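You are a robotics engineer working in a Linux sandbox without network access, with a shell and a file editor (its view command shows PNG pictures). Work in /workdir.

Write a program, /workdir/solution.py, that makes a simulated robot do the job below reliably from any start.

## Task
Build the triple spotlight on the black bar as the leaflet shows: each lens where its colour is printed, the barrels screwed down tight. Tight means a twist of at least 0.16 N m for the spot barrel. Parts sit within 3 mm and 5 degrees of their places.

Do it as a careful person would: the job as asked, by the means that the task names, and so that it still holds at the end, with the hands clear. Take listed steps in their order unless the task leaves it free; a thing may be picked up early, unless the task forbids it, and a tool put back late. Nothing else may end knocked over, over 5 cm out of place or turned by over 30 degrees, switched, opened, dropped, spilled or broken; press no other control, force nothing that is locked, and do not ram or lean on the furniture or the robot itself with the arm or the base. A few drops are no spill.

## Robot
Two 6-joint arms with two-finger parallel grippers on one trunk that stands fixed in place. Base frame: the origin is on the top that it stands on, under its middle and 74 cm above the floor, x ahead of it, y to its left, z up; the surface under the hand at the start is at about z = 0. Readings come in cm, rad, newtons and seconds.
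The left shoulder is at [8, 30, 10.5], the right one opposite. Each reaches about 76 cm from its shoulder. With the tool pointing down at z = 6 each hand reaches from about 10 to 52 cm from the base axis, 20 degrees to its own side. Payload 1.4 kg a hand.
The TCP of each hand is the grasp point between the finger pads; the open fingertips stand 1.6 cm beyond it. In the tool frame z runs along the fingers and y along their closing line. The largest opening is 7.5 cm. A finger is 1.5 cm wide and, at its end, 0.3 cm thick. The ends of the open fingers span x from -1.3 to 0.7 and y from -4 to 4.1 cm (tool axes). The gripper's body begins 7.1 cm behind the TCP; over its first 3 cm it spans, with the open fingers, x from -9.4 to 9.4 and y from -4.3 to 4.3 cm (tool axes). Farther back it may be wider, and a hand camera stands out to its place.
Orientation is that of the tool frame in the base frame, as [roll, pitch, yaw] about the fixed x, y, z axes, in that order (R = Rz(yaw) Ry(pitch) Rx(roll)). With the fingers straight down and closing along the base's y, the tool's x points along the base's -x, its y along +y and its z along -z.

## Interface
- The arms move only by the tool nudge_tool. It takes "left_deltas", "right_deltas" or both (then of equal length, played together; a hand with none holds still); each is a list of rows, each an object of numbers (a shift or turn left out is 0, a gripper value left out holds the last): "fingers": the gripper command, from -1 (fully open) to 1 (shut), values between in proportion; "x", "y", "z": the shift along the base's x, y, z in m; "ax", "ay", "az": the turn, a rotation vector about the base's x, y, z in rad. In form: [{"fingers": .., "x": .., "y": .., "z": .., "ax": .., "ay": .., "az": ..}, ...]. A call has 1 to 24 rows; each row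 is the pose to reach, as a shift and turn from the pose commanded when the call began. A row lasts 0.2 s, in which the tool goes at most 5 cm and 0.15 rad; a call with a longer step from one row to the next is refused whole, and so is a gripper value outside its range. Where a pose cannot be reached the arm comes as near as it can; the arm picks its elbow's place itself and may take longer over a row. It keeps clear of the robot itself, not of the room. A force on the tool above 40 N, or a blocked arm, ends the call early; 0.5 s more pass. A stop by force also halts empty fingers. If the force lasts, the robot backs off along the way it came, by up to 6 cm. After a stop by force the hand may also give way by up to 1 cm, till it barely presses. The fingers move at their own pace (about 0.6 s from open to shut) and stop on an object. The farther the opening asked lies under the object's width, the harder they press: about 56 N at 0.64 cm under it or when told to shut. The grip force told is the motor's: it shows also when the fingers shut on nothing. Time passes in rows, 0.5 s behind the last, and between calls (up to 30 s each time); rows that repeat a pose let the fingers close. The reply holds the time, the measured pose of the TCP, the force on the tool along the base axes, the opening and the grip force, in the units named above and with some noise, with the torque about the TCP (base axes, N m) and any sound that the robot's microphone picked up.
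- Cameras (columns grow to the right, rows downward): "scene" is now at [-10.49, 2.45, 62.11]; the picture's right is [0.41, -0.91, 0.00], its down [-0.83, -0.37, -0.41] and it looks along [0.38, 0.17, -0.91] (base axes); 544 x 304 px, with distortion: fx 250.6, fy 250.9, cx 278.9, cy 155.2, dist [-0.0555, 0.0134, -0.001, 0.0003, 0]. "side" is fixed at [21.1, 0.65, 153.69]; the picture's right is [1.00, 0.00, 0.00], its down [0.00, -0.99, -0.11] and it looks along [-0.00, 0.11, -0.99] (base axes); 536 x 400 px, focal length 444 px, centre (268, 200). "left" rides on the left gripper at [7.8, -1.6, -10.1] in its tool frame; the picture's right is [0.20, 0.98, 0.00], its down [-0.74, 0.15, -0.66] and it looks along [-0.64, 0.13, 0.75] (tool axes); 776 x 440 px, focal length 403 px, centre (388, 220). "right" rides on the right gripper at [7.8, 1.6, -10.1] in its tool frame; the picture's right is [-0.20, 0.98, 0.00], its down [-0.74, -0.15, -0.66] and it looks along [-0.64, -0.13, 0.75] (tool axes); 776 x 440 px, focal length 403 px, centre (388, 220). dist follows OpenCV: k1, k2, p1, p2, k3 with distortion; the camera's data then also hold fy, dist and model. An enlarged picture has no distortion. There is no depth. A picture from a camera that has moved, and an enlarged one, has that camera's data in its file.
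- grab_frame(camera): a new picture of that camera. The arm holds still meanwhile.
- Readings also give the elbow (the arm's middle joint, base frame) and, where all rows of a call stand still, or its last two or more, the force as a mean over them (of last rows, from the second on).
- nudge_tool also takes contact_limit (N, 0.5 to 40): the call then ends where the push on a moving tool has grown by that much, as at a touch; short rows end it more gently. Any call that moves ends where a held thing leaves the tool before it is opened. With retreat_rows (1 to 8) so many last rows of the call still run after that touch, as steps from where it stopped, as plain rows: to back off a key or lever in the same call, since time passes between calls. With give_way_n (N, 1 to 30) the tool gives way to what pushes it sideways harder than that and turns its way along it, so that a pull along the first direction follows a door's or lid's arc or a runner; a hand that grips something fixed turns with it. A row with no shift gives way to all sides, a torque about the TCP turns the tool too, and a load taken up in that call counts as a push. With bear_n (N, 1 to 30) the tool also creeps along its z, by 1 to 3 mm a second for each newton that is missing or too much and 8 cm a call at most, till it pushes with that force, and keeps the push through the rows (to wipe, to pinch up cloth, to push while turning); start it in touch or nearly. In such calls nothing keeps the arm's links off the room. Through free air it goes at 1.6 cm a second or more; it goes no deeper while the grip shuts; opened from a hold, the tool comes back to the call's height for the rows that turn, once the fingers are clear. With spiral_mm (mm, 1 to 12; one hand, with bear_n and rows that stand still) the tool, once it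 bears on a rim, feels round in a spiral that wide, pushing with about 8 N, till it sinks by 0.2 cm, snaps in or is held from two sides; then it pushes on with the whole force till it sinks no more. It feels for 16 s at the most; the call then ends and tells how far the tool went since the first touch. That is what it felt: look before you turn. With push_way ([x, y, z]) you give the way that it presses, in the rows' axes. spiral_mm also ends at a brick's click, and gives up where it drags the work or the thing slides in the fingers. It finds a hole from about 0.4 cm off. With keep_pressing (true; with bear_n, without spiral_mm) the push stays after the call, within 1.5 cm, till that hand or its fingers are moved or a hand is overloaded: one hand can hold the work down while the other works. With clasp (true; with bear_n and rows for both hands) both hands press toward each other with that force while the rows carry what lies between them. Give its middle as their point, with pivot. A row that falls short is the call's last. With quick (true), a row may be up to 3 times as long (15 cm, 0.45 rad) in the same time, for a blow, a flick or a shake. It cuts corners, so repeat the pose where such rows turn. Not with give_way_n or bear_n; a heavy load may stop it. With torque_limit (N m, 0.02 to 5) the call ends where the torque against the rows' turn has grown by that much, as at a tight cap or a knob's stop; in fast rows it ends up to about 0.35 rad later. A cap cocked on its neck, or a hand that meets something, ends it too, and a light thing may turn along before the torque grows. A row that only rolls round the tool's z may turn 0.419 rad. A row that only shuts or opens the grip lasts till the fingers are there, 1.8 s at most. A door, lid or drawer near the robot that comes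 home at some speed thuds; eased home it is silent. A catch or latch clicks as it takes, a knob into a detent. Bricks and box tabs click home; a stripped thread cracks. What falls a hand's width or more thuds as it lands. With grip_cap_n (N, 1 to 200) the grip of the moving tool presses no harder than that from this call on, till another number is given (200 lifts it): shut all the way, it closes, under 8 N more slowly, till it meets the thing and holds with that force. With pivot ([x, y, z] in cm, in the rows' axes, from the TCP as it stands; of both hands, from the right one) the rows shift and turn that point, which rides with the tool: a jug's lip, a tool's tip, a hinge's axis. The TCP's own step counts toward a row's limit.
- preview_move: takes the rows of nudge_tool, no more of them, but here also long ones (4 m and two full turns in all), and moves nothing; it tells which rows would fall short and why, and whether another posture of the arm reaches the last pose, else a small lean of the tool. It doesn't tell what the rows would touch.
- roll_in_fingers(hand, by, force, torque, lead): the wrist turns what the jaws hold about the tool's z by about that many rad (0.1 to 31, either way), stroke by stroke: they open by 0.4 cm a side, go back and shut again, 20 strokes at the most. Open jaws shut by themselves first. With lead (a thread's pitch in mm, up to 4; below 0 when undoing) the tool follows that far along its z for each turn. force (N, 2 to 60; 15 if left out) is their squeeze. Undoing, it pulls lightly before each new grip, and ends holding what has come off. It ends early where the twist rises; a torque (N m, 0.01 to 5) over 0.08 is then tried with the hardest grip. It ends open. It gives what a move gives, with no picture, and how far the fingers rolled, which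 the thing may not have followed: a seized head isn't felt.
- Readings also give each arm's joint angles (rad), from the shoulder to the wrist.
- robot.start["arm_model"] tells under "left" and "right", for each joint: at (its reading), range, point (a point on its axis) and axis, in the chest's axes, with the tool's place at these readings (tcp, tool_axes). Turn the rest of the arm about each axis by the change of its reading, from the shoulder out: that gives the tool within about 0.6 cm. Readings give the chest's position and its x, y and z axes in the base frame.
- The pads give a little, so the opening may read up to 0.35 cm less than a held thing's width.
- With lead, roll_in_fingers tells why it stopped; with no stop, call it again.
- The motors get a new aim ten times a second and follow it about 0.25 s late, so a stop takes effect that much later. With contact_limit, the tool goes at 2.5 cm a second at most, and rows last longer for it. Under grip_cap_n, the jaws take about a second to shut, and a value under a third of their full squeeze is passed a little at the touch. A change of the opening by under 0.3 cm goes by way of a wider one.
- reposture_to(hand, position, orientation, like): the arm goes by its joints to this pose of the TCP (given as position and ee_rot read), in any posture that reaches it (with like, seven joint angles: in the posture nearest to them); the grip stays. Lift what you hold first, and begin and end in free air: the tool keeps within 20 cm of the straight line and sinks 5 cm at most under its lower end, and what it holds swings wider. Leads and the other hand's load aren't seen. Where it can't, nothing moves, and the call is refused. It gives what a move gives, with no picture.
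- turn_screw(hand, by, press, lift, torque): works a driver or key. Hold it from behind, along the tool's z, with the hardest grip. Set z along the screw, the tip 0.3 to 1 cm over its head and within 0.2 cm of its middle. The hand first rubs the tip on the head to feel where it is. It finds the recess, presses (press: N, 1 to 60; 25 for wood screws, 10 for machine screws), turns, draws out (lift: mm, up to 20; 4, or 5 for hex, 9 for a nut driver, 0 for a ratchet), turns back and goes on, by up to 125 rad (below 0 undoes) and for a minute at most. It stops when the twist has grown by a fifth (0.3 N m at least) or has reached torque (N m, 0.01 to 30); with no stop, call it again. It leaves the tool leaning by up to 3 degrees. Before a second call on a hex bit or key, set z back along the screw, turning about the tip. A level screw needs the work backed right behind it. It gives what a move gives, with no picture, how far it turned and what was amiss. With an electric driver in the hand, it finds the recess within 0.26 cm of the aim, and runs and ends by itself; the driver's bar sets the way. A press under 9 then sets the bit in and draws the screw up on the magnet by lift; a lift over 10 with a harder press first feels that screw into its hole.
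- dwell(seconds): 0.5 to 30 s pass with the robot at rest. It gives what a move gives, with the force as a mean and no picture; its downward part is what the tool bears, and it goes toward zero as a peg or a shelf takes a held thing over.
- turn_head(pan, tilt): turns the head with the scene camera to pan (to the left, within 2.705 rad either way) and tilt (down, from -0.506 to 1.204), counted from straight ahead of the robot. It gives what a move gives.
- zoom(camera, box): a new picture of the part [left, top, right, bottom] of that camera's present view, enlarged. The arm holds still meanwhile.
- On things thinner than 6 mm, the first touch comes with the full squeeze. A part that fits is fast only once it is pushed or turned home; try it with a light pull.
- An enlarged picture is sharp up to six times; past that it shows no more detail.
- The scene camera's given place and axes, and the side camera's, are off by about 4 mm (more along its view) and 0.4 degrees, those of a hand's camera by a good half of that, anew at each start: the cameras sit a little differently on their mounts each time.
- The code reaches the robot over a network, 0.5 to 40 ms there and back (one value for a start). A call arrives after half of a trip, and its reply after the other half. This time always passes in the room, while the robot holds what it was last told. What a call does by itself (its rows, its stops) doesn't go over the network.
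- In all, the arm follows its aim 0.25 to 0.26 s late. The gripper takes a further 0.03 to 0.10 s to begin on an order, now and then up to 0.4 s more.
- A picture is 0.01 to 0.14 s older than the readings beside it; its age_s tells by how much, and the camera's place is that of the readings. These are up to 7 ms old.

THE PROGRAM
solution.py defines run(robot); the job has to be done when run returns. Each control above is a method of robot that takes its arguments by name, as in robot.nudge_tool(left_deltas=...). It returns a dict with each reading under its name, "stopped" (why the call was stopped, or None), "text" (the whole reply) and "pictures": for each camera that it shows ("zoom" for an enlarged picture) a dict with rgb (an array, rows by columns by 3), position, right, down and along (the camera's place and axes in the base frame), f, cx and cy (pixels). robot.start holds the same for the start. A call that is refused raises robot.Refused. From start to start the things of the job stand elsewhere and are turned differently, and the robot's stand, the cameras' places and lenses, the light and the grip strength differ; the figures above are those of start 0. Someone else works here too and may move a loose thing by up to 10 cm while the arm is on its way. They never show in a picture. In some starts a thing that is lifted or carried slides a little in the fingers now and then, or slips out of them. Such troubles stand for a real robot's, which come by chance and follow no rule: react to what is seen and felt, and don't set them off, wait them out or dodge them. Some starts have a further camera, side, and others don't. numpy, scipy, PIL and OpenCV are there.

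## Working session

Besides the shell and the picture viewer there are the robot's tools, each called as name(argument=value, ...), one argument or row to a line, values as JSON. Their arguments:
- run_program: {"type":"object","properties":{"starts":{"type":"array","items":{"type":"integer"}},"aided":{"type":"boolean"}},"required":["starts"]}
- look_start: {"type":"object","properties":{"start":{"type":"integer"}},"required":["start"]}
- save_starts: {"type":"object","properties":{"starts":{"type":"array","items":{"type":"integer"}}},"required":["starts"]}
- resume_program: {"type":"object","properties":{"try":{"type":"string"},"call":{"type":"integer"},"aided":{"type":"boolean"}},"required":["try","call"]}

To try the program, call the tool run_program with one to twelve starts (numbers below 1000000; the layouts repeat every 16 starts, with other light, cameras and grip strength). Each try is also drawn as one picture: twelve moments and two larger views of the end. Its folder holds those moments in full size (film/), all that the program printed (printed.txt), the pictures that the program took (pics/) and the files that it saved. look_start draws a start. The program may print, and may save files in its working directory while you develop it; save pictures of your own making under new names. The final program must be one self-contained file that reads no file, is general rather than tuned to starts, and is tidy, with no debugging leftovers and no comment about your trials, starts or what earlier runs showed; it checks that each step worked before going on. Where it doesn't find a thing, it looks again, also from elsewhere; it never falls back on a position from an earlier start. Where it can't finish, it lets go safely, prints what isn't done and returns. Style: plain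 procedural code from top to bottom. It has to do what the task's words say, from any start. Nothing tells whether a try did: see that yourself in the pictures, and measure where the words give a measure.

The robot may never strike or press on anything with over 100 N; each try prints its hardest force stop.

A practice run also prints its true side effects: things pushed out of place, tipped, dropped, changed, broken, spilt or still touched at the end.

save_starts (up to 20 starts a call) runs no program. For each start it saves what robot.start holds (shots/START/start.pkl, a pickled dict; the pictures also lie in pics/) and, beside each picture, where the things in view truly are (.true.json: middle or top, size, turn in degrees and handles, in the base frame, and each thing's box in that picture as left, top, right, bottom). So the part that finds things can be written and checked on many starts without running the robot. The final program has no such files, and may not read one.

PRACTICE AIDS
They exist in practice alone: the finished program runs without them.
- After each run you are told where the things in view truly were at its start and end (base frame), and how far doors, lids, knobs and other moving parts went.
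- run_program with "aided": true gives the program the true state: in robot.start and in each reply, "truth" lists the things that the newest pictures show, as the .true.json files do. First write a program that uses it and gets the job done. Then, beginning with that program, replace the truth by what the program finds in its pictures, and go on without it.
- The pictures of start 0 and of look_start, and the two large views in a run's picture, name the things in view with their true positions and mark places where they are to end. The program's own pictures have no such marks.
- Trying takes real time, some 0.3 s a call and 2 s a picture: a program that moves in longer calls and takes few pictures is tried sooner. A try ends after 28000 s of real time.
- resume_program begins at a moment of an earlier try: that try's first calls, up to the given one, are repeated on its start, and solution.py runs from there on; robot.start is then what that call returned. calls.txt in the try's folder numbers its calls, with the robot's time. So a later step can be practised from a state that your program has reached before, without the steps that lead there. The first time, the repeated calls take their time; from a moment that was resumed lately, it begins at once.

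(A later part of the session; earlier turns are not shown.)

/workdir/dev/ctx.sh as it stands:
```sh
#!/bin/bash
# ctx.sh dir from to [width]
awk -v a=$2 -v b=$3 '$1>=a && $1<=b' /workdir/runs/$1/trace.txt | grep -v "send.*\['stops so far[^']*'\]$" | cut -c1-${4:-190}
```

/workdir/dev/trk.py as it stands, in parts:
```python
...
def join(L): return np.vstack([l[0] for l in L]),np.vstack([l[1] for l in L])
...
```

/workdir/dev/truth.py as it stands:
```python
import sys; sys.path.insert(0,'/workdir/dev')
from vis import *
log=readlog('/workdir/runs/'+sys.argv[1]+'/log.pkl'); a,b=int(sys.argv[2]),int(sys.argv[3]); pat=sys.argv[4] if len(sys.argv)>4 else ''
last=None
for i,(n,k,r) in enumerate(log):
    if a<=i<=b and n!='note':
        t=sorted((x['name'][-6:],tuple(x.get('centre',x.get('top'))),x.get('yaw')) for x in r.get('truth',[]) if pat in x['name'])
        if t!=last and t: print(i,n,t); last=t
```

View /tmp/m.png

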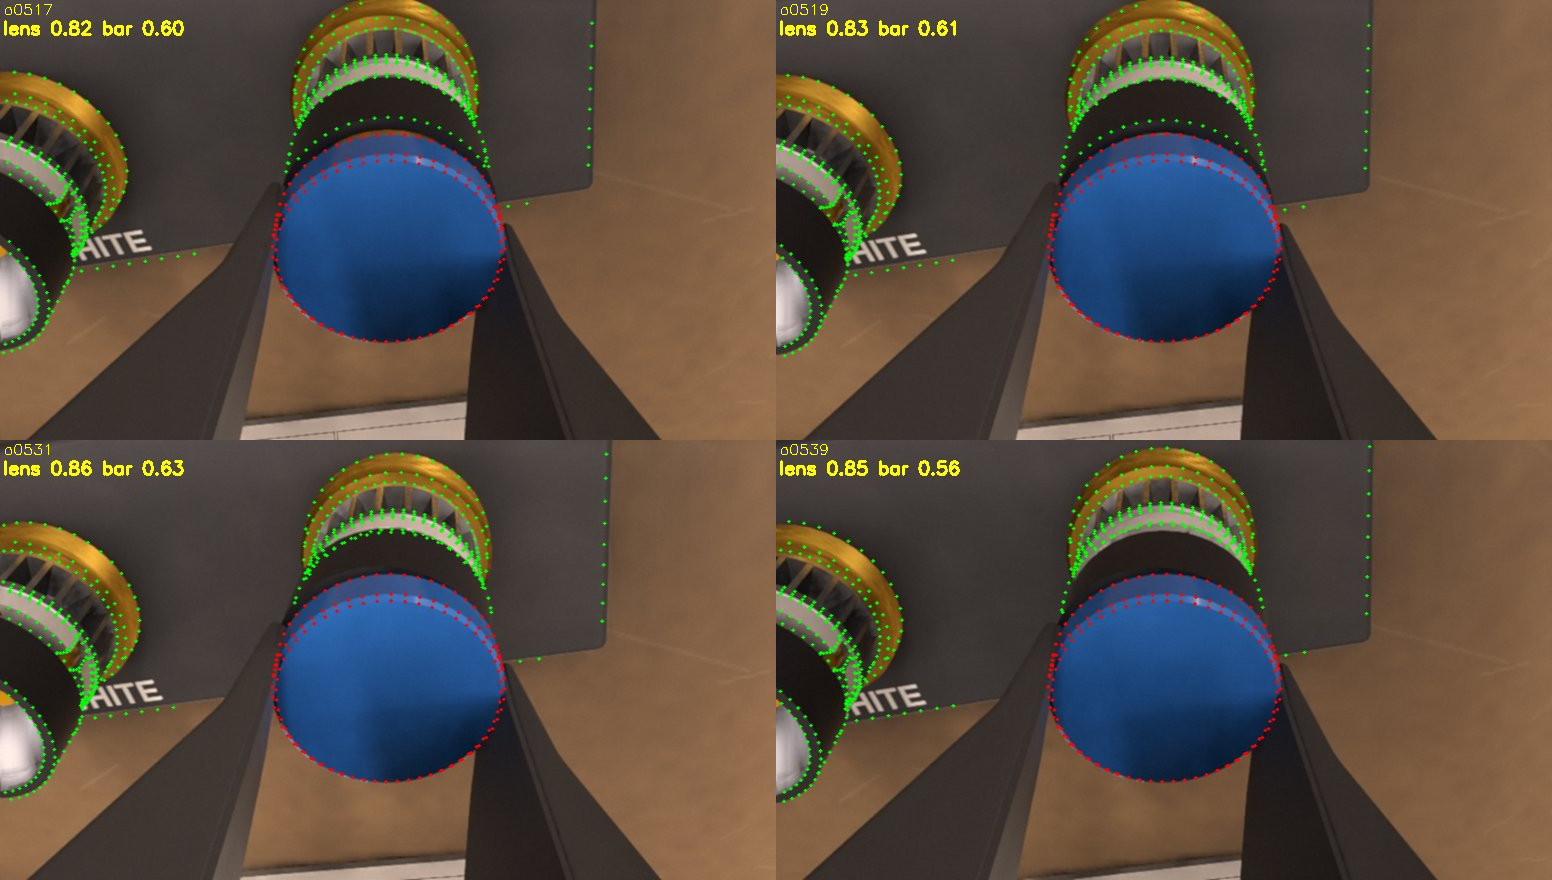

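```bash
cd /workdir; dev/ctx.sh 022_start59 455 575 170; python3 dev/truth.py 022_start59 455 575 "amber" | cut -c1-200 | tail -12
```

```text
 456   inspect [bar 0.58,lens 0.92,bar 0.65,lens 0.92] [   0.3    1.4    2.8   -3.4    1.  -179.9] bias [-1.8 -4.8  0.6 -0.1]
 458   grip True 4.32
 461   measure [lens 0.87,bar 0.56] rel [ 1.8 -0.   6.7  0.8  0.8 -0.1] inhand [-0.3  1.5  2.   0.8  0.3  0. ] bar [ 2.6 -1.3] bias [-1.5 -5.3  0.5 -1. ]
 463   measure [lens 0.87,bar 0.59] rel [ 1.1  0.2  5.8  0.4  0.1 -0.1] inhand [-0.   0.1 -0.1  0.1  0.1  0. ] bar [-0.3 -0.4] bias [-1.3 -5.6  0.5 -1.4]
 465   measure [lens 0.88,bar 0.51] rel [-0.4 -0.7  8.9 -0.4 -0.6 -0.5] inhand [ 0.  -0.   0.1 -0.   0.  -0. ] bar [-0.7 -0.3] bias [-1.9 -5.2  0.2 -0.4]
 467   measure [lens 0.88,bar 0.53] rel [ 0.4 -0.3  6.3 -0.3 -0.2  0. ] inhand [ 0.  0. -0.  0. -0. -0.] bar [0.  0.2] bias [-2.1 -5.1  0.1 -0. ]
 468   sink_by 0.83 went 0.27 F [1.3, -0.4, 6.5]
 469   measure [lens 0.88,bar 0.57] rel [ 0.8 -1.4  1.8  0.1 -0.1 -0.1] inhand [-0. -0.  0. -0. -0.  0.] bar [ 0.4 -0.4] bias [-2.  -5.6  0.1 -1.4]
 470   sink_by 0.58 went 0.02 F [2.4, -0.3, 13.3]
 471   measure [lens 0.88,bar 0.54] rel [ 1.1 -1.4  1.6 -0.  -0.  -0.1] inhand [ 0.  0. -0.  0. -0. -0.] bar [0.1 0. ] bias [-1.9 -5.5  0.1 -1.2]
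 472   sink_by 0.56 went 0.05 F [2.4, 2.1, 19.7]
 473   measure [lens 0.89,bar 0.59] rel [ 0.2 -1.   1.6 -0.5 -1.9 -0.2] inhand [ 0.1  0.1  0.6  0.3 -1.2  0. ] bar [-0.9  1.6] bias [-2.3 -4.4  0.4 -0.8]
 477   measure [lens 0.90,bar 0.56] rel [ 1.3 -0.4  5.1  0.3  0.3  0.1] inhand [ 0.   0.1 -0.1  0.1 -0.2  0. ] bar [ 1.4 -0.7] bias [-1.9 -5.1  0.5 -0.8]
 479   measure [lens 0.92,bar 0.57] rel [-0.5 -0.   7.  -0.2 -0.5 -0.3] inhand [ 0.  -0.   0.  -0.  -0.1  0. ] bar [-0.5 -0.5] bias [-2.1 -5.3  0.3 -0.3]
 480   send right {'bear_n': 8, 'spiral_mm': 3, 'push_way': [0, 0, -1]} F [1.5, 1.9, 10.9] M [-0.08, -0.15, 0.02]  ['the right tool went since the first touch: [0.06, -0.
 481   measure [lens 0.91,bar 0.60] rel [ 0.3 -0.9  1.4 -0.2 -0.9 -1.1] inhand [-0.  -0.   0.  -0.1  0.1  0. ] bar [-0.8 -1. ] bias [-2.4 -5.7  0.4 -1.5]
 482   sink_by 0.54 went -0.05 F [2.5, 2.0, 14.4]
 483   measure [lens 0.90,bar 0.60] rel [ 0.3 -1.1  1.6 -0.2 -1.1 -1.1] inhand [ 0.  0. -0.  0.  0. -0.] bar [-0.3 -0.1] bias [-2.5 -5.7  0.3 -1.2]
 484   sink_by 0.56 went -0.03 F [2.9, 2.9, 19.1]
 485   measure [lens 0.90,bar 0.59] rel [ 0.4 -1.   1.4 -0.2 -0.9 -1. ] inhand [-0.  0. -0.  0.  0.  0.] bar [0.2 0.6] bias [-2.3 -5.4  0.4 -1.3]
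 489   inspect [bar 0.68,lens 0.89,bar 0.61,lens 0.89] [ -0.6   1.2   2.7   3.1  -0.8 179.7] bias [-1.6 -5.1  0.6 -0.7]
 491   grip True 4.32
 492   !! mount a lens does not sit as it should []
 492  withdraw 
 497  survey 
 520  survey [bar 0.68] ['blue', 'white', 'amber'] [ 220.6 -110.8    0.     0.     0.    97.8] [('barrel', 35, -28), ('barrel', 41, -48), ('barrel', 8, -45), ('lens', 1, 
 520  set_down 
 524   sink_by 0.70 went 0.05 F [0.6, -1.0, 13.2]
 527  approach right ('lens', 'blue') at [ 19.9 -51.9] seat 0 spot None cost 0.1 tilt 0 head 5.11->6.54  t=834 real=1351
 530   sight_loose True [lens 0.83,lens 0.82] change [ 3.4 -0.   0.  -0.  -0.   0.2] bias [ -0.2  -5.8   0.  -19.7]
 530  approach True
 530  pick_up 
 532   sight_loose True [lens 0.89,lens 0.89] change [ 1.4  0.9 -0.   0.  -0.  -0. ] bias [  0.1  -5.6  -0.  -21.4]
 534   sight_loose True [lens 0.93,lens 0.93] change [-0.5 -0.1  0.   0.   0.   0. ] bias [  0.1  -5.5  -0.  -21.4]
 535   grip True 4.26
 536  mount 
 538   measure [lens 0.86,bar 0.63] rel [ 9.4  5.3 54.9 -2.3  0.2  1.7] inhand [-1.2 -0.3 -0.8 -0.4  0.2 -0. ] bar [-13.4  -2.5] bias [-0.9 -4.7  1.8  1.1]
 540   measure [lens 0.87,bar 0.58] rel [-2.5 -2.5  8.4 -1.4  0.2 -1. ] inhand [-0.1  0.4  0.7  0.2  0.2  0. ] bar [ 2.2 -0.4] bias [-1.5 -5.5  1.1 -0.7]
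 542   measure [lens 0.84,bar 0.57] rel [ 0.7  0.2  7.2  0.1  0.  -0.1] inhand [ 0.   0.1  0.1  0.2 -0.   0. ] bar [-0.2 -0.1] bias [-1.9 -5.6  1.1 -1.1]
 544   measure [lens 0.86,bar 0.58] rel [-0.2 -0.1  6.8 -0.2 -0.2  0.1] inhand [ 0. -0. -0. -0. -0.  0.] bar [-0.1 -0.2] bias [-1.8 -5.7  1.2 -1.1]
 545   sink_by 0.88 went 0.80 F [0.3, -0.9, 1.0]
 546   measure [lens 0.84,bar 0.62] rel [-0.9  0.3 -2.3  0.  -0.4 -0.1] inhand [ 0.  -0.1 -0.1 -0.1 -0.  -0. ] bar [0.7 0.4] bias [-1.5 -5.6  1.1 -1.3]
 551   inspect [bar 0.45,bar 0.53,lens 0.82,bar 0.59,lens 0.80] [ -0.9  -2.7  -9.7   0.2   2.3 -15.2] bias [-2.2 -4.5  3.5  1.2]
 553   grip True 4.29
 557   measure [lens 0.86,bar 0.49,lens 0.89,bar 0.66] rel [-1.5  0.2  4.3 -0.6 -1.1 -2.3] inhand [ 1.1 -3.1 -0.2 -0.6 -0.1  0. ] bar [ 2.5 -5.4] bias [-1.4 -5.2  1.4  0.
 559   measure [lens 0.89,bar 0.58] rel [-0.4  0.3  5.3 -0.4  0.  -0. ] inhand [0.  0.3 0.4 0.2 0.  0. ] bar [-0.7 -0.3] bias [-1.7 -5.7  1.2 -1.3]
 560   sink_by 0.73 went 0.73 F [0.7, -1.1, 0.8]
 561   measure [lens 0.90,bar 0.59] rel [-1.   0.6 -2.9 -0.1 -0.  -0.1] inhand [ 0. -0. -0. -0. -0.  0.] bar [0.2 0.1] bias [-1.5 -5.6  1.1 -1.6]
 566   inspect [bar 0.46,bar 0.56,lens 0.84,bar 0.62,lens 0.82] [ -1.5   0.   -8.4  -0.2   2.  -15.3] bias [-2.2 -4.8  2.6  2.6]
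 566  approach right ('lens', 'amber') at [  0.5 -19.3] seat 2 spot None cost 0.2 tilt 0 head 1.05->5.89  t=888 real=1426
 569   sight_loose False [lens 0.09,lens 0.09] change [0. 0. 0. 0. 0. 0.] bias [-2.2 -4.8  2.6  2.6]
 569   !! approach a lens is no longer where it was []
 569  withdraw 
 575  survey 
455 nudge_tool [('r lens', (0.9, -19.5, 0.6), 1.0)]
```

```bash
cd /workdir; cat > dev/ins.py <<'E'
import sys,re,glob,collections
for d in sorted(glob.glob('/workdir/runs/%s_*'%sys.argv[1])):
    out=[];cur=None
    for l in open(d+'/trace.txt'):
        m=re.search(r"approach (\w+) \('(\w+)'",l)
        if m: kind=m.group(2)
        if re.search(r'^\s*\d+\s+mount\s*$',l): cur=[kind[:3]+':']; out.append(cur)
        if cur is not None:
            if 'measure [' in l: cur.append('.')
            if 'sink_by' in l: cur.append('v')
            if 'spiral' in l: cur.append('@')
            if 'inspect' in l: cur.append('I')
            if '!! mount' in l: cur.append('!')
            if 'approach' in l or 'screw_down' in l or 'withdraw' in l: cur=None
    print(d[-2:],' '.join(''.join(c) for c in out))
E
python3 dev/ins.py 022
```

```text
49 sin:...v.v.v.I sin:.....v.v.I sin:! sin:...v.v.I led:....v.v.I led:...v.v.I led:.....v.v.I cup:...v.v.v.I cup:.....v.I cup:....v.I len:.....v.v.I len:.....v.I len:.....v.v.v.....@.v.v.I bar:....v...v.I bar:.....v......v.I bar:....v...v.I
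50 sin:....v.v.I sin:..v.v.I sin:....v.v.v.....@.I led:...v.v.I led:..v.v.I led:.....v.v.I cup:...v.I cup:..v.I cup:..v.I len:....v.v.v.I len:.....v.I len:.....v.I bar:..v......v.I bar:..v....v.I bar:.....v.....v.I
51 sin:....v.v.v.I sin:.....v.v.I sin:.....v.v.v.I led:....v.v.I led:.....v.v.v.....@.v.v.I led:.....v.I cup:..v.v.v.I cup:.....v.....@.I cup:....v.I len:! len:.....v.I len:.....v.I len:....v.v.v.I bar:...v......v.I bar:..v.....v.I bar:.....v...v.I
52 sin:.....v.v.I sin:...v.v.I sin:...v.v.I led:.....v.v.I led:...v.v.I led:....v.v.I cup:.....v.I cup:....v.I cup:.....v.I len:.! len:.....v.v.v.I len:...v.I len:.....v.v.v.I bar:...v......v.I bar:....v.....v.I bar:...v.....v.I
53 sin:....v.v.I sin:...v.v.v.I sin:! sin:.....v.v.I led:.....v.v.I led:.....v.v.I led:.....v.v.I cup:.....v.I cup:.....v.I cup:.....v.I len:...v.v.v.I len:.....v.v.I len:.....v.....@.v.I bar:....v...v.I bar:....v...v.I bar:....v.....v.I
54 sin:....v.v.I sin:..v.v.I sin:.....v.v.I led:...v.v.I led:! led:.....v.....@.I led:.....v.v.I cup:....v.v.I cup:...v.I cup:.....v.I len:.....v.I len:.....v....@....v.v.....@.! len:! len:! len:.....v.I len:.....v.....@.v.v. bar:....v......v.I! bar:..v! bar:.! bar:....v! bar:..v! bar:.!
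57 sin:....v.v.I sin:.....v.v.I sin:.....v....@.I led:.....v.v.I led:....v.v.I led:...v.I cup:...v.I cup:.....v.I cup:.....v.....@.I len:....v.....@...v.! len:.....v.I len:.....v.I len:! len:....v.v.I....v.....@.v.v.I bar:.! bar:! bar:! bar:....v...v.I bar:...v....v.I bar:! bar:.! bar:...v.....v.I
58 sin:....v.v.I sin:...v.v.I sin: sin:.....v.v.v.I led:....v.v.I led:....v.v.v.I
59 sin:.....v.v.I sin:.....v.v.I sin:.....v.v.I led:.....v.v.I led:.....v.I led:.....v.v.v.I cup:.....v.v.I cup:.....v.....@.I cup:...v.I len:...v.v.v.....@.I len:.....v.v.v.I..v.v.v.I....v.v.v...@.v.v.I! len:....v.I..v.I
61 sin:.....v.v.I sin:.....v.v.v.I sin:.....v.v.I led:.....v.v.I led:.....v.I led:.....v.v.v.I cup:.....v.....@.I cup:.....v.I cup:.....v.v.v.I!
62 sin:.....v.v.v.....@.I sin:.....v.v.I sin:.....v.v.v.I led:...v.v.I
63 
```

```bash
cd /workdir; dev/ctx.sh 022_start59 420 456 170 | grep -v sight_loose; python3 dev/truth.py 022_start59 425 530 "blue" | cut -c1-200 ;python3 dev/truth.py 022_start59 425 530 "cup" | cut -c1-200
```

```text
 420   measure [lens 0.85,bar 0.56] rel [ 3.9  7.6 41.6  1.  -3.6  3.9] inhand [-0.5  1.7 -0.3  0.5 -0.  -0. ] bar [2.6 6.6] bias [-1.5 -4.2  5.1  2.3]
 423   measure [lens 0.88,bar 0.35,lens 0.86,bar 0.65] rel [ 5.5 -6.8  6.1  0.3  0.9 -4.3] inhand [ 0.  -0.1  0.2 -0.   0.  -0. ] bar [ 5.2 -7.4] bias [-0.7 -5.2  0.8  0.
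 425   measure [lens 0.86,bar 0.57] rel [-1.1 -1.6  3.2  0.6 -0.9 -0.8] inhand [-0.1 -0.4  0.5 -0.3  0.   0. ] bar [-2.  -1.1] bias [-1.7 -5.8 -0.  -1.2]
 427   measure [lens 0.84,bar 0.56] rel [ 0.1 -0.6  6.   0.1 -0.4 -0. ] inhand [ 0.  -0.1  0.1 -0.1  0.  -0. ] bar [-0.   0.2] bias [-2.  -6.  -0.  -1.7]
 429   measure [lens 0.87,bar 0.55] rel [ 0.   0.8  6.8 -0.1 -0.   0.2] inhand [-0.  0. -0.  0. -0.  0.] bar [-0.   0.5] bias [-1.9 -5.8  0.3 -1.3]
 430   sink_by 0.88 went 0.50 F [1.7, -0.1, 7.4]
 431   measure [lens 0.83,bar 0.59] rel [ 0.7 -0.5  1.3  0.1 -0.3 -0.2] inhand [ 0. -0.  0. -0.  0. -0.] bar [ 0.4 -0.8] bias [-2.2 -6.  -0.1 -1.3]
 432   sink_by 0.53 went -0.01 F [2.5, 0.9, 13.8]
 433   measure [lens 0.86,bar 0.56] rel [ 0.5 -0.5  1.3  0.2 -0.9 -0.3] inhand [ 0.  0.  0.  0. -0.  0.] bar [-0.4 -0. ] bias [-2.6 -5.9 -0.2 -1. ]
 434   sink_by 0.53 went -0.04 F [2.9, 1.4, 16.8]
 435   measure [lens 0.84,bar 0.55] rel [ 0.4 -0.6  1.3  0.3 -1.1 -0.2] inhand [-0. -0.  0. -0. -0.  0.] bar [-0.6  0.5] bias [-2.8 -5.7 -0.1 -0.6]
 439   inspect [bar 0.62,lens 0.90,bar 0.55,lens 0.91] [  -0.5    0.9    3.4   -3.3    0.3 -179.4] bias [-2.1 -5.4  0.2  0.5]
 441   grip True 4.32
 444   measure [lens 0.90,bar 0.51] rel [1.1 1.  6.6 0.5 1.7 0.3] inhand [-0.6  1.7  2.1  0.6  0.8 -0. ] bar [ 1.9 -0.5] bias [-1.  -5.7  0.6 -0.7]
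 446   measure [lens 0.91,bar 0.57] rel [ 0.3 -0.4  6.4 -0.   0.1 -0.2] inhand [-0.  -0.   0.  -0.   0.2  0. ] bar [-0.8 -0.5] bias [-1.3 -5.8  0.5 -1.3]
 447   sink_by 0.84 went 0.45 F [1.7, 0.2, 6.3]
 448   measure [lens 0.90,bar 0.60] rel [ 0.4 -1.4  1.5 -0.1 -0.3 -0.5] inhand [-0. -0.  0.  0.  0. -0.] bar [-0.   0.1] bias [-1.6 -5.7  0.3 -1.3]
 449   sink_by 0.55 went 0.04 F [0.9, 0.4, 12.0]
 450   measure [lens 0.90,bar 0.59] rel [ 0.3 -1.4  1.1  0.1 -1.2 -0.8] inhand [ 0.1  0.1  0.3  0.2 -0.8 -0. ] bar [-0.1 -0.1] bias [-1.7 -5.6  0.2 -1.2]
 451   sink_by 0.51 went 0.01 F [4.2, 1.7, 17.5]
 452   measure [lens 0.89,bar 0.59] rel [ 0.  -1.2  0.9 -0.1 -1.7 -0.7] inhand [ 0.   0.1  0.3  0.3 -0.5 -0. ] bar [-0.1  0.6] bias [-1.6 -5.1  0.4 -1.2]
 456   inspect [bar 0.58,lens 0.92,bar 0.65,lens 0.92] [   0.3    1.4    2.8   -3.4    1.  -179.9] bias [-1.8 -4.8  0.6 -0.1]
425 zoom [('e lens', (23.7, -21.0, 8.6), 10.0)]
426 nudge_tool [('e lens', (23.8, -21.1, 8.9), 11.0)]
428 nudge_tool [('e lens', (23.9, -21.1, 8.9), 11.0)]
430 nudge_tool [('e lens', (23.8, -21.2, 8.4), 11.0)]
437 nudge_tool [('e lens', (23.8, -21.1, 8.4), 11.0)]
441 nudge_tool [('e lens', (23.8, -21.2, 8.4), 11.0)]
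442 nudge_tool [('e lens', (23.8, -21.1, 10.1), 11.0)]
443 nudge_tool [('e lens', (23.9, -21.1, 8.9), 11.0)]
445 nudge_tool [('e lens', (23.8, -21.1, 8.9), 11.0)]
447 nudge_tool [('e lens', (23.7, -21.2, 8.4), 11.0)]
451 nudge_tool [('e lens', (23.6, -21.1, 8.4), 11.0)]
458 nudge_tool [('e lens', (23.7, -21.2, 8.4), 12.0)]
459 nudge_tool [('e lens', (23.8, -20.9, 9.9), 12.0)]
460 nudge_tool [('e lens', (23.8, -21.3, 8.9), 12.0)]
462 nudge_tool [('e lens', (23.8, -21.2, 8.9), 12.0)]
464 nudge_tool [('e lens', (23.7, -21.1, 9.0), 12.0)]
466 nudge_tool [('e lens', (23.8, -21.2, 8.8), 13.0)]
468 nudge_tool [('e lens', (23.7, -21.2, 8.4), 13.0)]
472 nudge_tool [('e lens', (23.6, -21.2, 8.4), 13.0)]
475 nudge_tool [('e lens', (23.6, -21.2, 9.8), 13.0)]
476 nudge_tool [('e lens', (23.7, -21.3, 8.7), 13.0)]
478 nudge_tool [('e lens', (23.8, -21.1, 8.8), 13.0)]
480 nudge_tool [('e lens', (23.7, -21.2, 8.4), 12.0)]
491 nudge_tool [('e lens', (23.7, -21.3, 8.4), 12.0)]
492 nudge_tool [('e lens', (23.8, -21.3, 10.0), 12.0)]
494 nudge_tool [('e lens', (23.8, -21.2, 10.0), 12.0)]
496 nudge_tool [('e lens', (24.0, -21.2, 14.2), 12.0)]
497 nudge_tool [('e lens', (14.1, -48.4, 16.4), -69.0)]
502 turn_head [('e lens', (14.1, -48.5, 16.4), -69.0)]
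510 turn_head [('e lens', (14.1, -48.5, 16.5), -69.0)]
521 nudge_tool [('e lens', (19.2, -53.8, 9.5), -69.0)]
523 nudge_tool [('e lens', (18.7, -53.5, 2.6), -69.0)]
524 nudge_tool [('e lens', (18.7, -53.6, 2.5), -69.0)]
526 nudge_tool [('e lens', (18.8, -53.6, 2.5), -69.0)]
425 zoom [('or cup', (21.2, -0.9, 7.1), 34.0), ('or cup', (22.3, -11.1, 7.1), 94.0), ('or cup', (23.8, -21.1, 7.0), -130.0)]
426 nudge_tool [('or cup', (21.2, -0.9, 7.1), 34.0), ('or cup', (22.3, -11.1, 7.1), 94.0), ('or cup', (23.7, -21.1, 7.0), -130.0)]
430 nudge_tool [('or cup', (21.2, -0.9, 7.1), 34.0), ('or cup', (22.3, -11.1, 7.1), 94.0), ('or cup', (23.8, -21.1, 7.1), -130.0)]
434 nudge_tool [('or cup', (21.2, -0.9, 7.1), 34.0), ('or cup', (22.3, -11.1, 7.1), 94.0), ('or cup', (23.7, -21.2, 7.0), -130.0)]
436 nudge_tool [('or cup', (21.2, -0.9, 7.1), 34.0), ('or cup', (22.3, -11.1, 7.1), 94.0), ('or cup', (23.7, -21.2, 7.1), -130.0)]
437 nudge_tool [('or cup', (21.2, -0.9, 7.1), 34.0), ('or cup', (22.3, -11.1, 7.1), 94.0), ('or cup', (23.7, -21.1, 7.1), -131.0)]
441 nudge_tool [('or cup', (21.2, -0.9, 7.1), 34.0), ('or cup', (22.3, -11.1, 7.1), 94.0), ('or cup', (23.8, -21.2, 7.1), -130.0)]
442 nudge_tool [('or cup', (21.2, -0.9, 7.1), 34.0), ('or cup', (22.3, -11.1, 7.1), 94.0), ('or cup', (23.8, -21.1, 8.7), -130.0)]
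443 nudge_tool [('or cup', (21.2, -0.9, 7.1), 34.0), ('or cup', (22.3, -11.1, 7.1), 94.0), ('or cup', (23.9, -21.1, 7.6), -130.0)]
445 nudge_tool [('or cup', (21.2, -0.9, 7.1), 34.0), ('or cup', (22.3, -11.1, 7.1), 94.0), ('or cup', (23.7, -21.1, 7.6), -131.0)]
447 nudge_tool [('or cup', (21.2, -0.9, 7.1), 34.0), ('or cup', (22.3, -11.1, 7.1), 94.0), ('or cup', (23.6, -21.1, 7.1), -131.0)]
449 nudge_tool [('or cup', (21.2, -0.9, 7.1), 34.0), ('or cup', (22.3, -11.1, 7.1), 94.0), ('or cup', (23.6, -21.2, 7.0), -130.0)]
451 nudge_tool [('or cup', (21.2, -0.9, 7.1), 34.0), ('or cup', (22.3, -11.1, 7.1), 94.0), ('or cup', (23.6, -21.1, 7.0), -130.0)]
454 nudge_tool [('or cup', (21.2, -0.9, 7.1), 34.0), ('or cup', (22.3, -11.1, 7.1), 94.0), ('or cup', (23.6, -21.1, 7.1), -130.0)]
458 nudge_tool [('or cup', (21.2, -0.9, 7.1), 34.0), ('or cup', (22.3, -11.1, 7.1), 94.0), ('or cup', (23.7, -21.2, 7.0), -130.0)]
459 nudge_tool [('or cup', (21.2, -0.9, 7.1), 34.0), ('or cup', (22.3, -11.1, 7.1), 94.0), ('or cup', (23.8, -20.9, 8.5), -129.0)]
460 nudge_tool [('or cup', (21.2, -0.9, 7.1), 34.0), ('or cup', (22.3, -11.1, 7.1), 94.0), ('or cup', (23.8, -21.2, 7.6), -129.0)]
462 nudge_tool [('or cup', (21.2, -0.9, 7.1), 34.0), ('or cup', (22.3, -11.1, 7.1), 94.0), ('or cup', (23.8, -21.2, 7.5), -129.0)]
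464 nudge_tool [('or cup', (21.2, -0.9, 7.1), 34.0), ('or cup', (22.3, -11.1, 7.1), 94.0), ('or cup', (23.7, -21.1, 7.7), -129.0)]
466 nudge_tool [('or cup', (21.2, -0.9, 7.1), 34.0), ('or cup', (22.3, -11.1, 7.1), 94.0), ('or cup', (23.7, -21.1, 7.4), -129.0)]
468 nudge_tool [('or cup', (21.2, -0.9, 7.1), 34.0), ('or cup', (22.3, -11.1, 7.1), 94.0), ('or cup', (23.6, -21.2, 7.1), -129.0)]
472 nudge_tool [('or cup', (21.2, -0.9, 7.1), 34.0), ('or cup', (22.3, -11.1, 7.1), 94.0), ('or cup', (23.6, -21.2, 7.0), -129.0)]
475 nudge_tool [('or cup', (21.2, -0.9, 7.1), 34.0), ('or cup', (22.3, -11.1, 7.1), 94.0), ('or cup', (23.6, -21.1, 8.5), -129.0)]
476 nudge_tool [('or cup', (21.2, -0.9, 7.1), 34.0), ('or cup', (22.3, -11.1, 7.1), 94.0), ('or cup', (23.7, -21.2, 7.4), -129.0)]
478 nudge_tool [('or cup', (21.2, -0.9, 7.1), 34.0), ('or cup', (22.3, -11.1, 7.1), 94.0), ('or cup', (23.8, -21.0, 7.5), -129.0)]
480 nudge_tool [('or cup', (21.2, -0.9, 7.1), 34.0), ('or cup', (22.3, -11.1, 7.1), 94.0), ('or cup', (23.7, -21.1, 7.1), -129.0)]
482 nudge_tool [('or cup', (21.2, -0.9, 7.1), 34.0), ('or cup', (22.3, -11.1, 7.1), 94.0), ('or cup', (23.7, -21.1, 7.0), -129.0)]
486 nudge_tool [('or cup', (21.2, -0.9, 7.1), 34.0), ('or cup', (22.3, -11.1, 7.1), 94.0), ('or cup', (23.6, -21.1, 7.1), -129.0)]
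491 nudge_tool [('or cup', (21.2, -0.9, 7.1), 34.0), ('or cup', (22.3, -11.1, 7.1), 94.0), ('or cup', (23.7, -21.2, 7.1), -129.0)]
492 nudge_tool [('or cup', (21.2, -0.9, 7.1), 34.0), ('or cup', (22.3, -11.1, 7.1), 94.0), ('or cup', (23.8, -21.2, 8.7), -129.0)]
496 nudge_tool [('or cup', (21.2, -0.9, 7.1), 34.0), ('or cup', (22.3, -11.1, 7.1), 94.0), ('or cup', (24.1, -21.1, 12.8), -129.0)]
497 nudge_tool [('or cup', (14.2, -48.6, 15.0), 150.0), ('or cup', (21.2, -0.9, 7.1), 34.0), ('or cup', (22.3, -11.1, 7.1), 94.0)]
498 turn_head [('or cup', (14.2, -48.6, 15.1), 150.0), ('or cup', (21.2, -0.9, 7.1), 34.0), ('or cup', (22.3, -11.1, 7.1), 94.0)]
506 turn_head [('or cup', (14.2, -48.7, 15.1), 150.0), ('or cup', (21.2, -0.9, 7.1), 34.0), ('or cup', (22.3, -11.1, 7.1), 94.0)]
518 turn_head [('or cup', (14.2, -48.7, 15.2), 150.0), ('or cup', (21.2, -0.9, 7.1), 34.0), ('or cup', (22.3, -11.1, 7.1), 94.0)]
521 nudge_tool [('or cup', (19.3, -53.9, 8.2), 150.0), ('or cup', (21.2, -0.9, 7.1), 34.0), ('or cup', (22.3, -11.1, 7.1), 94.0)]
523 nudge_tool [('or cup', (18.8, -53.6, 1.2), 150.0), ('or cup', (21.2, -0.9, 7.1), 34.0), ('or cup', (22.3, -11.1, 7.1), 94.0)]
524 nudge_tool [('or cup', (18.8, -53.7, 1.2), 150.0), ('or cup', (21.2, -0.9, 7.1), 34.0), ('or cup', (22.3, -11.1, 7.1), 94.0)]
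526 nudge_tool [('or cup', (18.8, -53.6, 1.2), 150.0), ('or cup', (21.2, -0.9, 7.1), 34.0), ('or cup', (22.3, -11.1, 7.1), 94.0)]
```

```bash
cd /workdir; dev/ctx.sh 022_start54 490 552 210 | grep -v sight_loose; python3 dev/truth.py 022_start54 505 560 "lens" | cut -c1-200 ;python3 dev/truth.py 022_start54 505 560 "cup" | cut -c1-200
```

```text
 491   inspect [bar 0.75,lens 0.95,bar 0.71,lens 0.94] [ -0.7   1.1  -0.8   0.2  -0.6 -44.6] bias [ 2.4 -0.8 -0.7 -3.3]
 491  approach right ('lens', 'white') at [ 39.9 -40.7] seat 1 spot None cost 0.1 tilt 0 head 6.02->12.04  t=749 real=1062
 494  approach True
 494  pick_up 
 499   grip True 4.27
 500  mount 
 502   measure [lens 0.84,bar 0.71] rel [ 3.5  2.1 38.2 -0.9 -0.6  1.1] inhand [ 0.6  1.8 -0.4  0.2  0.2  0. ] bar [1.9 0.6] bias [ 2.8  0.3  0.2 -1.9]
 504   measure [lens 0.89,bar 0.59] rel [ 1.1 -0.3  7.4 -0.4 -0.4 -0.9] inhand [ 0.  -0.  -0.  -0.  -0.1 -0. ] bar [0.3 1.1] bias [ 2.9  0.4 -0.7 -1.4]
 506   measure [lens 0.91,bar 0.65] rel [-1.  -0.   7.8  0.2 -1.2 -0. ] inhand [ 0.   0.  -0.   0.  -0.1  0. ] bar [-0.3 -0.9] bias [ 2.3 -0.5 -0.8 -0.1]
 508   measure [lens 0.90,bar 0.66] rel [-1.5 -0.6  7.   0.1 -0.2 -0. ] inhand [-0.  0.  0. -0.  0.  0.] bar [-0.1 -0.3] bias [ 2.1 -0.7 -0.8  0. ]
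 510   measure [lens 0.92,bar 0.64] rel [-0.3  1.   9.3  0.6 -0.7  0.2] inhand [ 0. -0. -0. -0. -0. -0.] bar [-0.  -0.5] bias [ 2.2 -1.1 -0.8  0.9]
 511   sink_by 1.13 went 0.73 F [2.3, 1.6, 9.5]
 512   measure [lens 0.92,bar 0.68] rel [-0.7  0.6  2.9  0.7 -0.5  0.2] inhand [-0.  0.  0.  0.  0.  0.] bar [ 0.4 -0.1] bias [ 2.3 -1.1 -0.8  1.3]
 516   measure [lens 0.93,bar 0.64] rel [ 1.8  3.4  5.7  0.5 -0.9  0.1] inhand [ 0. -0. -0. -0. -0. -0.] bar [-0.2  0.2] bias [ 2.  -1.3 -0.6  0.8]
 518   measure [lens 0.92,bar 0.61] rel [-0.6  0.8  8.   0.3 -0.2 -0.1] inhand [-0.  0.  0.  0.  0.  0.] bar [-0. -0.] bias [ 2.1 -1.2 -0.8  0.8]
 520   measure [lens 0.90,bar 0.63] rel [ 0.2  0.1  7.5  0.3 -0.4  0.2] inhand [-0.   0.   0.   0.1  0.   0. ] bar [ 0.  -0.1] bias [ 2.1 -1.3 -0.7  0.6]
 521   send right {'bear_n': 8, 'spiral_mm': 3, 'push_way': [0, 0, -1]} F [2.4, 1.4, 12.5] M [0.07, 0.0, 0.03]  ['the right tool went since the first touch: [0.0, 0.01, -0.05]']
 522   measure [lens 0.89,bar 0.57] rel [-0.2  0.4  2.5  2.4 -0.  -0.2] inhand [-0.  -0.   0.  -0.1  0.1 -0. ] bar [ 0.1 -0.6] bias [ 2.6 -1.6 -0.5  2.2]
 526   measure [lens 0.92,bar 0.60] rel [ 4.2  1.7  4.9 -1.3 -1.1 -0.1] inhand [-0.  -0.  -0.  -0.1  0.  -0. ] bar [-0.5  0.5] bias [ 1.8 -1.3 -0.7  0.8]
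 528   measure [lens 0.89,bar 0.62] rel [-1.7 -2.2  4.4 -1.1  1.2 -0.4] inhand [-0.   0.1  0.   0.1 -0.   0. ] bar [0.1 1.2] bias [ 2.3 -0.6 -1.1  0.6]
 530   measure [lens 0.89,bar 0.66] rel [-0.2 -0.2  1.7 -1.   0.4  0.3] inhand [ 0.  -0.  -0.  -0.1  0.  -0. ] bar [-0.2  0.8] bias [ 2.5  0.2 -1.1 -0.9]
 531   sink_by 0.37 went 0.08 F [1.3, 0.5, 4.9]
 532   measure [lens 0.92,bar 0.66] rel [ 0.1  0.5  0.7 -1.2  0.3  0.2] inhand [ 0.   0.  -0.   0.  -0.1  0. ] bar [-0.1  0.2] bias [ 2.3  0.5 -1.1 -1.1]
 533   sink_by 0.47 went 0.10 F [2.0, 0.9, 10.4]
 534   measure [lens 0.89,bar 0.69] rel [-1.   0.6  2.3  0.2 -0.4  0.5] inhand [-0.  -0.   0.   0.   0.1 -0. ] bar [ 0.7 -1.6] bias [ 2.3 -0.9 -0.9  0.9]
 538   measure [lens 0.92,bar 0.62] rel [ 2.5  3.2  8.4  0.3  0.4 -0.2] inhand [ 0.  -0.  -0.  -0.1 -0.  -0. ] bar [0.1 1.3] bias [ 3.  -0.2 -1.   0.3]
 540   measure [lens 0.91,bar 0.67] rel [ 0.   1.1  5.5 -0.3 -0.3  0.3] inhand [ 0.   0.   0.   0.  -0.1  0. ] bar [-0.4  0.3] bias [ 2.8  0.3 -1.  -0.9]
 542   measure [lens 0.90,bar 0.65] rel [ 0.  -0.6  8.2  0.6 -0.1  0.2] inhand [-0.  -0.  -0.  -0.   0.1 -0. ] bar [ 0.4 -0.4] bias [ 3.  -0.2 -1.   0.1]
 544   measure [lens 0.92,bar 0.66] rel [ 0.2  1.6  6.4 -0.4 -0.2 -0.3] inhand [-0.  0.  0.  0. -0.  0.] bar [-0.4  0.8] bias [ 2.8  0.4 -1.  -1. ]
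 545   send right {'bear_n': 8, 'spiral_mm': 3, 'push_way': [0, 0, -1]} F [1.6, 3.1, 13.6] M [-0.13, 0.07, 0.02]  ['the right tool went since the first touch: [0.02, 0.0, -0.01]']
 546   measure [lens 0.88,bar 0.65] rel [-1.1  0.8  2.8  1.8 -0.1 -0. ] inhand [-0. -0.  0.  0.  0. -0.] bar [-0.9 -3. ] bias [ 3.2 -0.9 -0.5  1.7]
 548   !! mount a lens would not go into its seat []
 548  withdraw 
505 nudge_tool [('e lens', (31.4, -16.6, 8.4), -99.0), ('e lens', (31.4, -6.5, 9.1), -55.0), ('r lens', (16.9, -22.1, 0.6), 2.0)]
507 nudge_tool [('e lens', (31.4, -16.6, 8.4), -99.0), ('e lens', (31.4, -6.5, 9.0), -55.0), ('r lens', (16.9, -22.1, 0.6), 2.0)]
509 nudge_tool [('e lens', (31.4, -16.6, 8.4), -99.0), ('e lens', (31.6, -6.4, 9.2), -55.0), ('r lens', (16.9, -22.1, 0.6), 2.0)]
511 nudge_tool [('e lens', (31.4, -16.6, 8.4), -99.0), ('e lens', (31.5, -6.4, 8.5), -55.0), ('r lens', (16.9, -22.1, 0.6), 2.0)]
514 nudge_tool [('e lens', (31.3, -6.5, 9.8), -55.0), ('e lens', (31.4, -16.6, 8.4), -99.0), ('r lens', (16.9, -22.1, 0.6), 2.0)]
515 nudge_tool [('e lens', (31.4, -16.6, 8.4), -99.0), ('e lens', (31.8, -6.2, 8.8), -55.0), ('r lens', (16.9, -22.1, 0.6), 2.0)]
517 nudge_tool [('e lens', (31.4, -16.6, 8.4), -99.0), ('e lens', (31.5, -6.4, 9.1), -55.0), ('r lens', (16.9, -22.1, 0.6), 2.0)]
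519 nudge_tool [('e lens', (31.4, -16.6, 8.4), -99.0), ('e lens', (31.6, -6.5, 9.0), -55.0), ('r lens', (16.9, -22.1, 0.6), 2.0)]
521 nudge_tool [('e lens', (31.4, -16.6, 8.4), -99.0), ('e lens', (31.6, -6.4, 8.5), -56.0), ('r lens', (16.9, -22.1, 0.6), 2.0)]
524 nudge_tool [('e lens', (31.4, -16.6, 8.4), -99.0), ('e lens', (31.4, -7.0, 8.7), -56.0), ('r lens', (16.9, -22.1, 0.6), 2.0)]
525 nudge_tool [('e lens', (31.4, -16.6, 8.4), -99.0), ('e lens', (32.1, -6.5, 8.7), -55.0), ('r lens', (16.9, -22.1, 0.6), 2.0)]
527 nudge_tool [('e lens', (31.3, -6.7, 8.7), -55.0), ('e lens', (31.4, -16.6, 8.4), -99.0), ('r lens', (16.9, -22.1, 0.6), 2.0)]
529 nudge_tool [('e lens', (31.4, -16.6, 8.4), -99.0), ('e lens', (31.4, -6.5, 8.6), -55.0), ('r lens', (16.9, -22.1, 0.6), 2.0)]
531 nudge_tool [('e lens', (31.4, -16.6, 8.4), -99.0), ('e lens', (31.5, -6.5, 8.5), -55.0), ('r lens', (16.9, -22.1, 0.6), 2.0)]
533 nudge_tool [('e lens', (31.4, -16.6, 8.4), -99.0), ('e lens', (31.5, -6.4, 8.5), -55.0), ('r lens', (16.9, -22.1, 0.6), 2.0)]
536 nudge_tool [('e lens', (31.0, -6.5, 9.4), -55.0), ('e lens', (31.4, -16.6, 8.4), -99.0), ('r lens', (16.9, -22.1, 0.6), 2.0)]
537 nudge_tool [('e lens', (31.4, -16.6, 8.4), -99.0), ('e lens', (31.8, -6.2, 9.2), -55.0), ('r lens', (16.9, -22.1, 0.6), 2.0)]
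539 nudge_tool [('e lens', (31.4, -16.6, 8.4), -99.0), ('e lens', (31.4, -6.4, 9.0), -55.0), ('r lens', (16.9, -22.1, 0.6), 2.0)]
541 nudge_tool [('e lens', (31.4, -16.6, 8.4), -99.0), ('e lens', (31.4, -6.5, 9.1), -55.0), ('r lens', (16.9, -22.1, 0.6), 2.0)]
543 nudge_tool [('e lens', (31.4, -16.6, 8.4), -99.0), ('e lens', (31.5, -6.3, 9.1), -55.0), ('r lens', (16.9, -22.1, 0.6), 2.0)]
545 nudge_tool [('e lens', (31.4, -16.6, 8.4), -99.0), ('e lens', (31.4, -6.3, 8.5), -55.0), ('r lens', (16.9, -22.1, 0.6), 2.0)]
547 nudge_tool [('e lens', (31.4, -16.6, 8.4), -99.0), ('e lens', (31.4, -6.4, 8.5), -55.0), ('r lens', (16.9, -22.1, 0.6), 2.0)]
548 nudge_tool [('e lens', (31.4, -16.6, 8.4), -99.0), ('e lens', (31.4, -7.1, 8.9), -55.0), ('r lens', (16.9, -22.1, 0.6), 2.0)]
551 nudge_tool [('e lens', (31.4, -16.6, 8.4), -99.0), ('e lens', (31.5, -7.1, 8.9), -55.0), ('r lens', (16.9, -22.1, 0.6), 2.0)]
552 nudge_tool [('e lens', (31.4, -16.6, 8.4), -99.0), ('e lens', (31.5, -7.2, 13.0), -55.0), ('r lens', (16.9, -22.1, 0.6), 2.0)]
553 nudge_tool [('e lens', (16.3, -46.4, 15.5), -86.0), ('e lens', (31.4, -16.6, 8.4), -99.0), ('r lens', (16.9, -22.1, 0.6), 2.0)]
505 nudge_tool [('or cup', (31.4, 3.6, 7.1), 86.0), ('or cup', (31.5, -16.5, 7.1), 150.0), ('or cup', (31.6, -6.4, 7.1), 123.0)]
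511 nudge_tool [('or cup', (31.4, 3.6, 7.1), 86.0), ('or cup', (31.5, -16.5, 7.1), 150.0), ('or cup', (31.6, -6.4, 7.0), 122.0)]
514 nudge_tool [('or cup', (31.4, 3.6, 7.1), 86.0), ('or cup', (31.5, -16.5, 7.1), 150.0), ('or cup', (31.6, -6.4, 7.1), 122.0)]
521 nudge_tool [('or cup', (31.4, 3.6, 7.1), 86.0), ('or cup', (31.5, -16.5, 7.1), 150.0), ('or cup', (31.6, -6.4, 7.0), 122.0)]
524 nudge_tool [('or cup', (31.4, 3.6, 7.1), 86.0), ('or cup', (31.5, -16.5, 7.1), 150.0), ('or cup', (31.5, -6.8, 7.1), 122.0)]
525 nudge_tool [('or cup', (31.4, 3.6, 7.1), 86.0), ('or cup', (31.5, -16.5, 7.1), 150.0), ('or cup', (31.6, -6.5, 7.1), 122.0)]
527 nudge_tool [('or cup', (31.4, 3.6, 7.1), 86.0), ('or cup', (31.5, -16.5, 7.1), 150.0), ('or cup', (31.5, -6.5, 7.1), 121.0)]
529 nudge_tool [('or cup', (31.4, 3.6, 7.1), 86.0), ('or cup', (31.5, -16.5, 7.1), 150.0), ('or cup', (31.5, -6.5, 7.1), 122.0)]
533 nudge_tool [('or cup', (31.4, 3.6, 7.1), 86.0), ('or cup', (31.5, -16.5, 7.1), 150.0), ('or cup', (31.5, -6.4, 7.1), 122.0)]
536 nudge_tool [('or cup', (31.4, -6.4, 7.1), 122.0), ('or cup', (31.4, 3.6, 7.1), 86.0), ('or cup', (31.5, -16.5, 7.1), 150.0)]
545 nudge_tool [('or cup', (31.4, -6.4, 7.0), 122.0), ('or cup', (31.4, 3.6, 7.1), 86.0), ('or cup', (31.5, -16.5, 7.1), 150.0)]
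548 nudge_tool [('or cup', (31.4, 3.6, 7.1), 86.0), ('or cup', (31.5, -16.5, 7.1), 150.0), ('or cup', (31.5, -6.7, 7.0), 122.0)]
```

```bash
cd /workdir/runs/022_start54; ls | grep -v "^o0\|^o1"; ls pics | sed -n '1,16p;200,206p'; ls pics | wc -l; head -12 calls.txt | cut -c1-150; cat pics/002_zoom.json; du -sh /workdir/runs; df -h /workdir | tail -1; nproc; free -g
```

```text
calls.txt
film
film.png
log.pkl
pics
printed.txt
solution.py
trace.txt
000_left.json
000_left.png
000_right.json
000_right.png
000_scene.json
000_scene.png
000_side.json
000_side.png
002_zoom.json
002_zoom.png
003_zoom.json
003_zoom.png
005_zoom.json
005_zoom.png
006_zoom.json
006_zoom.png
1110_zoom.png
1111_zoom.json
1111_zoom.png
1112_zoom.json
1112_zoom.png
1114_zoom.json
1114_zoom.png
1184
1 1.6 s turn_head
2 1.7 s zoom
3 1.7 s zoom
4 4.3 s turn_head
5 4.3 s zoom
6 4.3 s zoom
7 6.3 s nudge_tool
8 6.3 s zoom
9 8.4 s nudge_tool
10 8.4 s zoom
11 9.4 s nudge_tool
12 10.6 s nudge_tool
{"position": [-13.16, 6.36, 63.0], "right": [0.913, -0.408, 0.0], "down": [-0.3456, -0.7735, -0.5313], "along": [0.2168, 0.485, -0.8472], "f": 678.6, "cx": 271.7, "cy": 358.9, "age_s": 0.034}2.9G	/workdir/runs
/dev/vda        252G  4.6G   77G   6% /
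2
               total        used        free      shared  buff/cache   available
Mem:               3           0           3           0           0           3
Swap:              0           0           0
```

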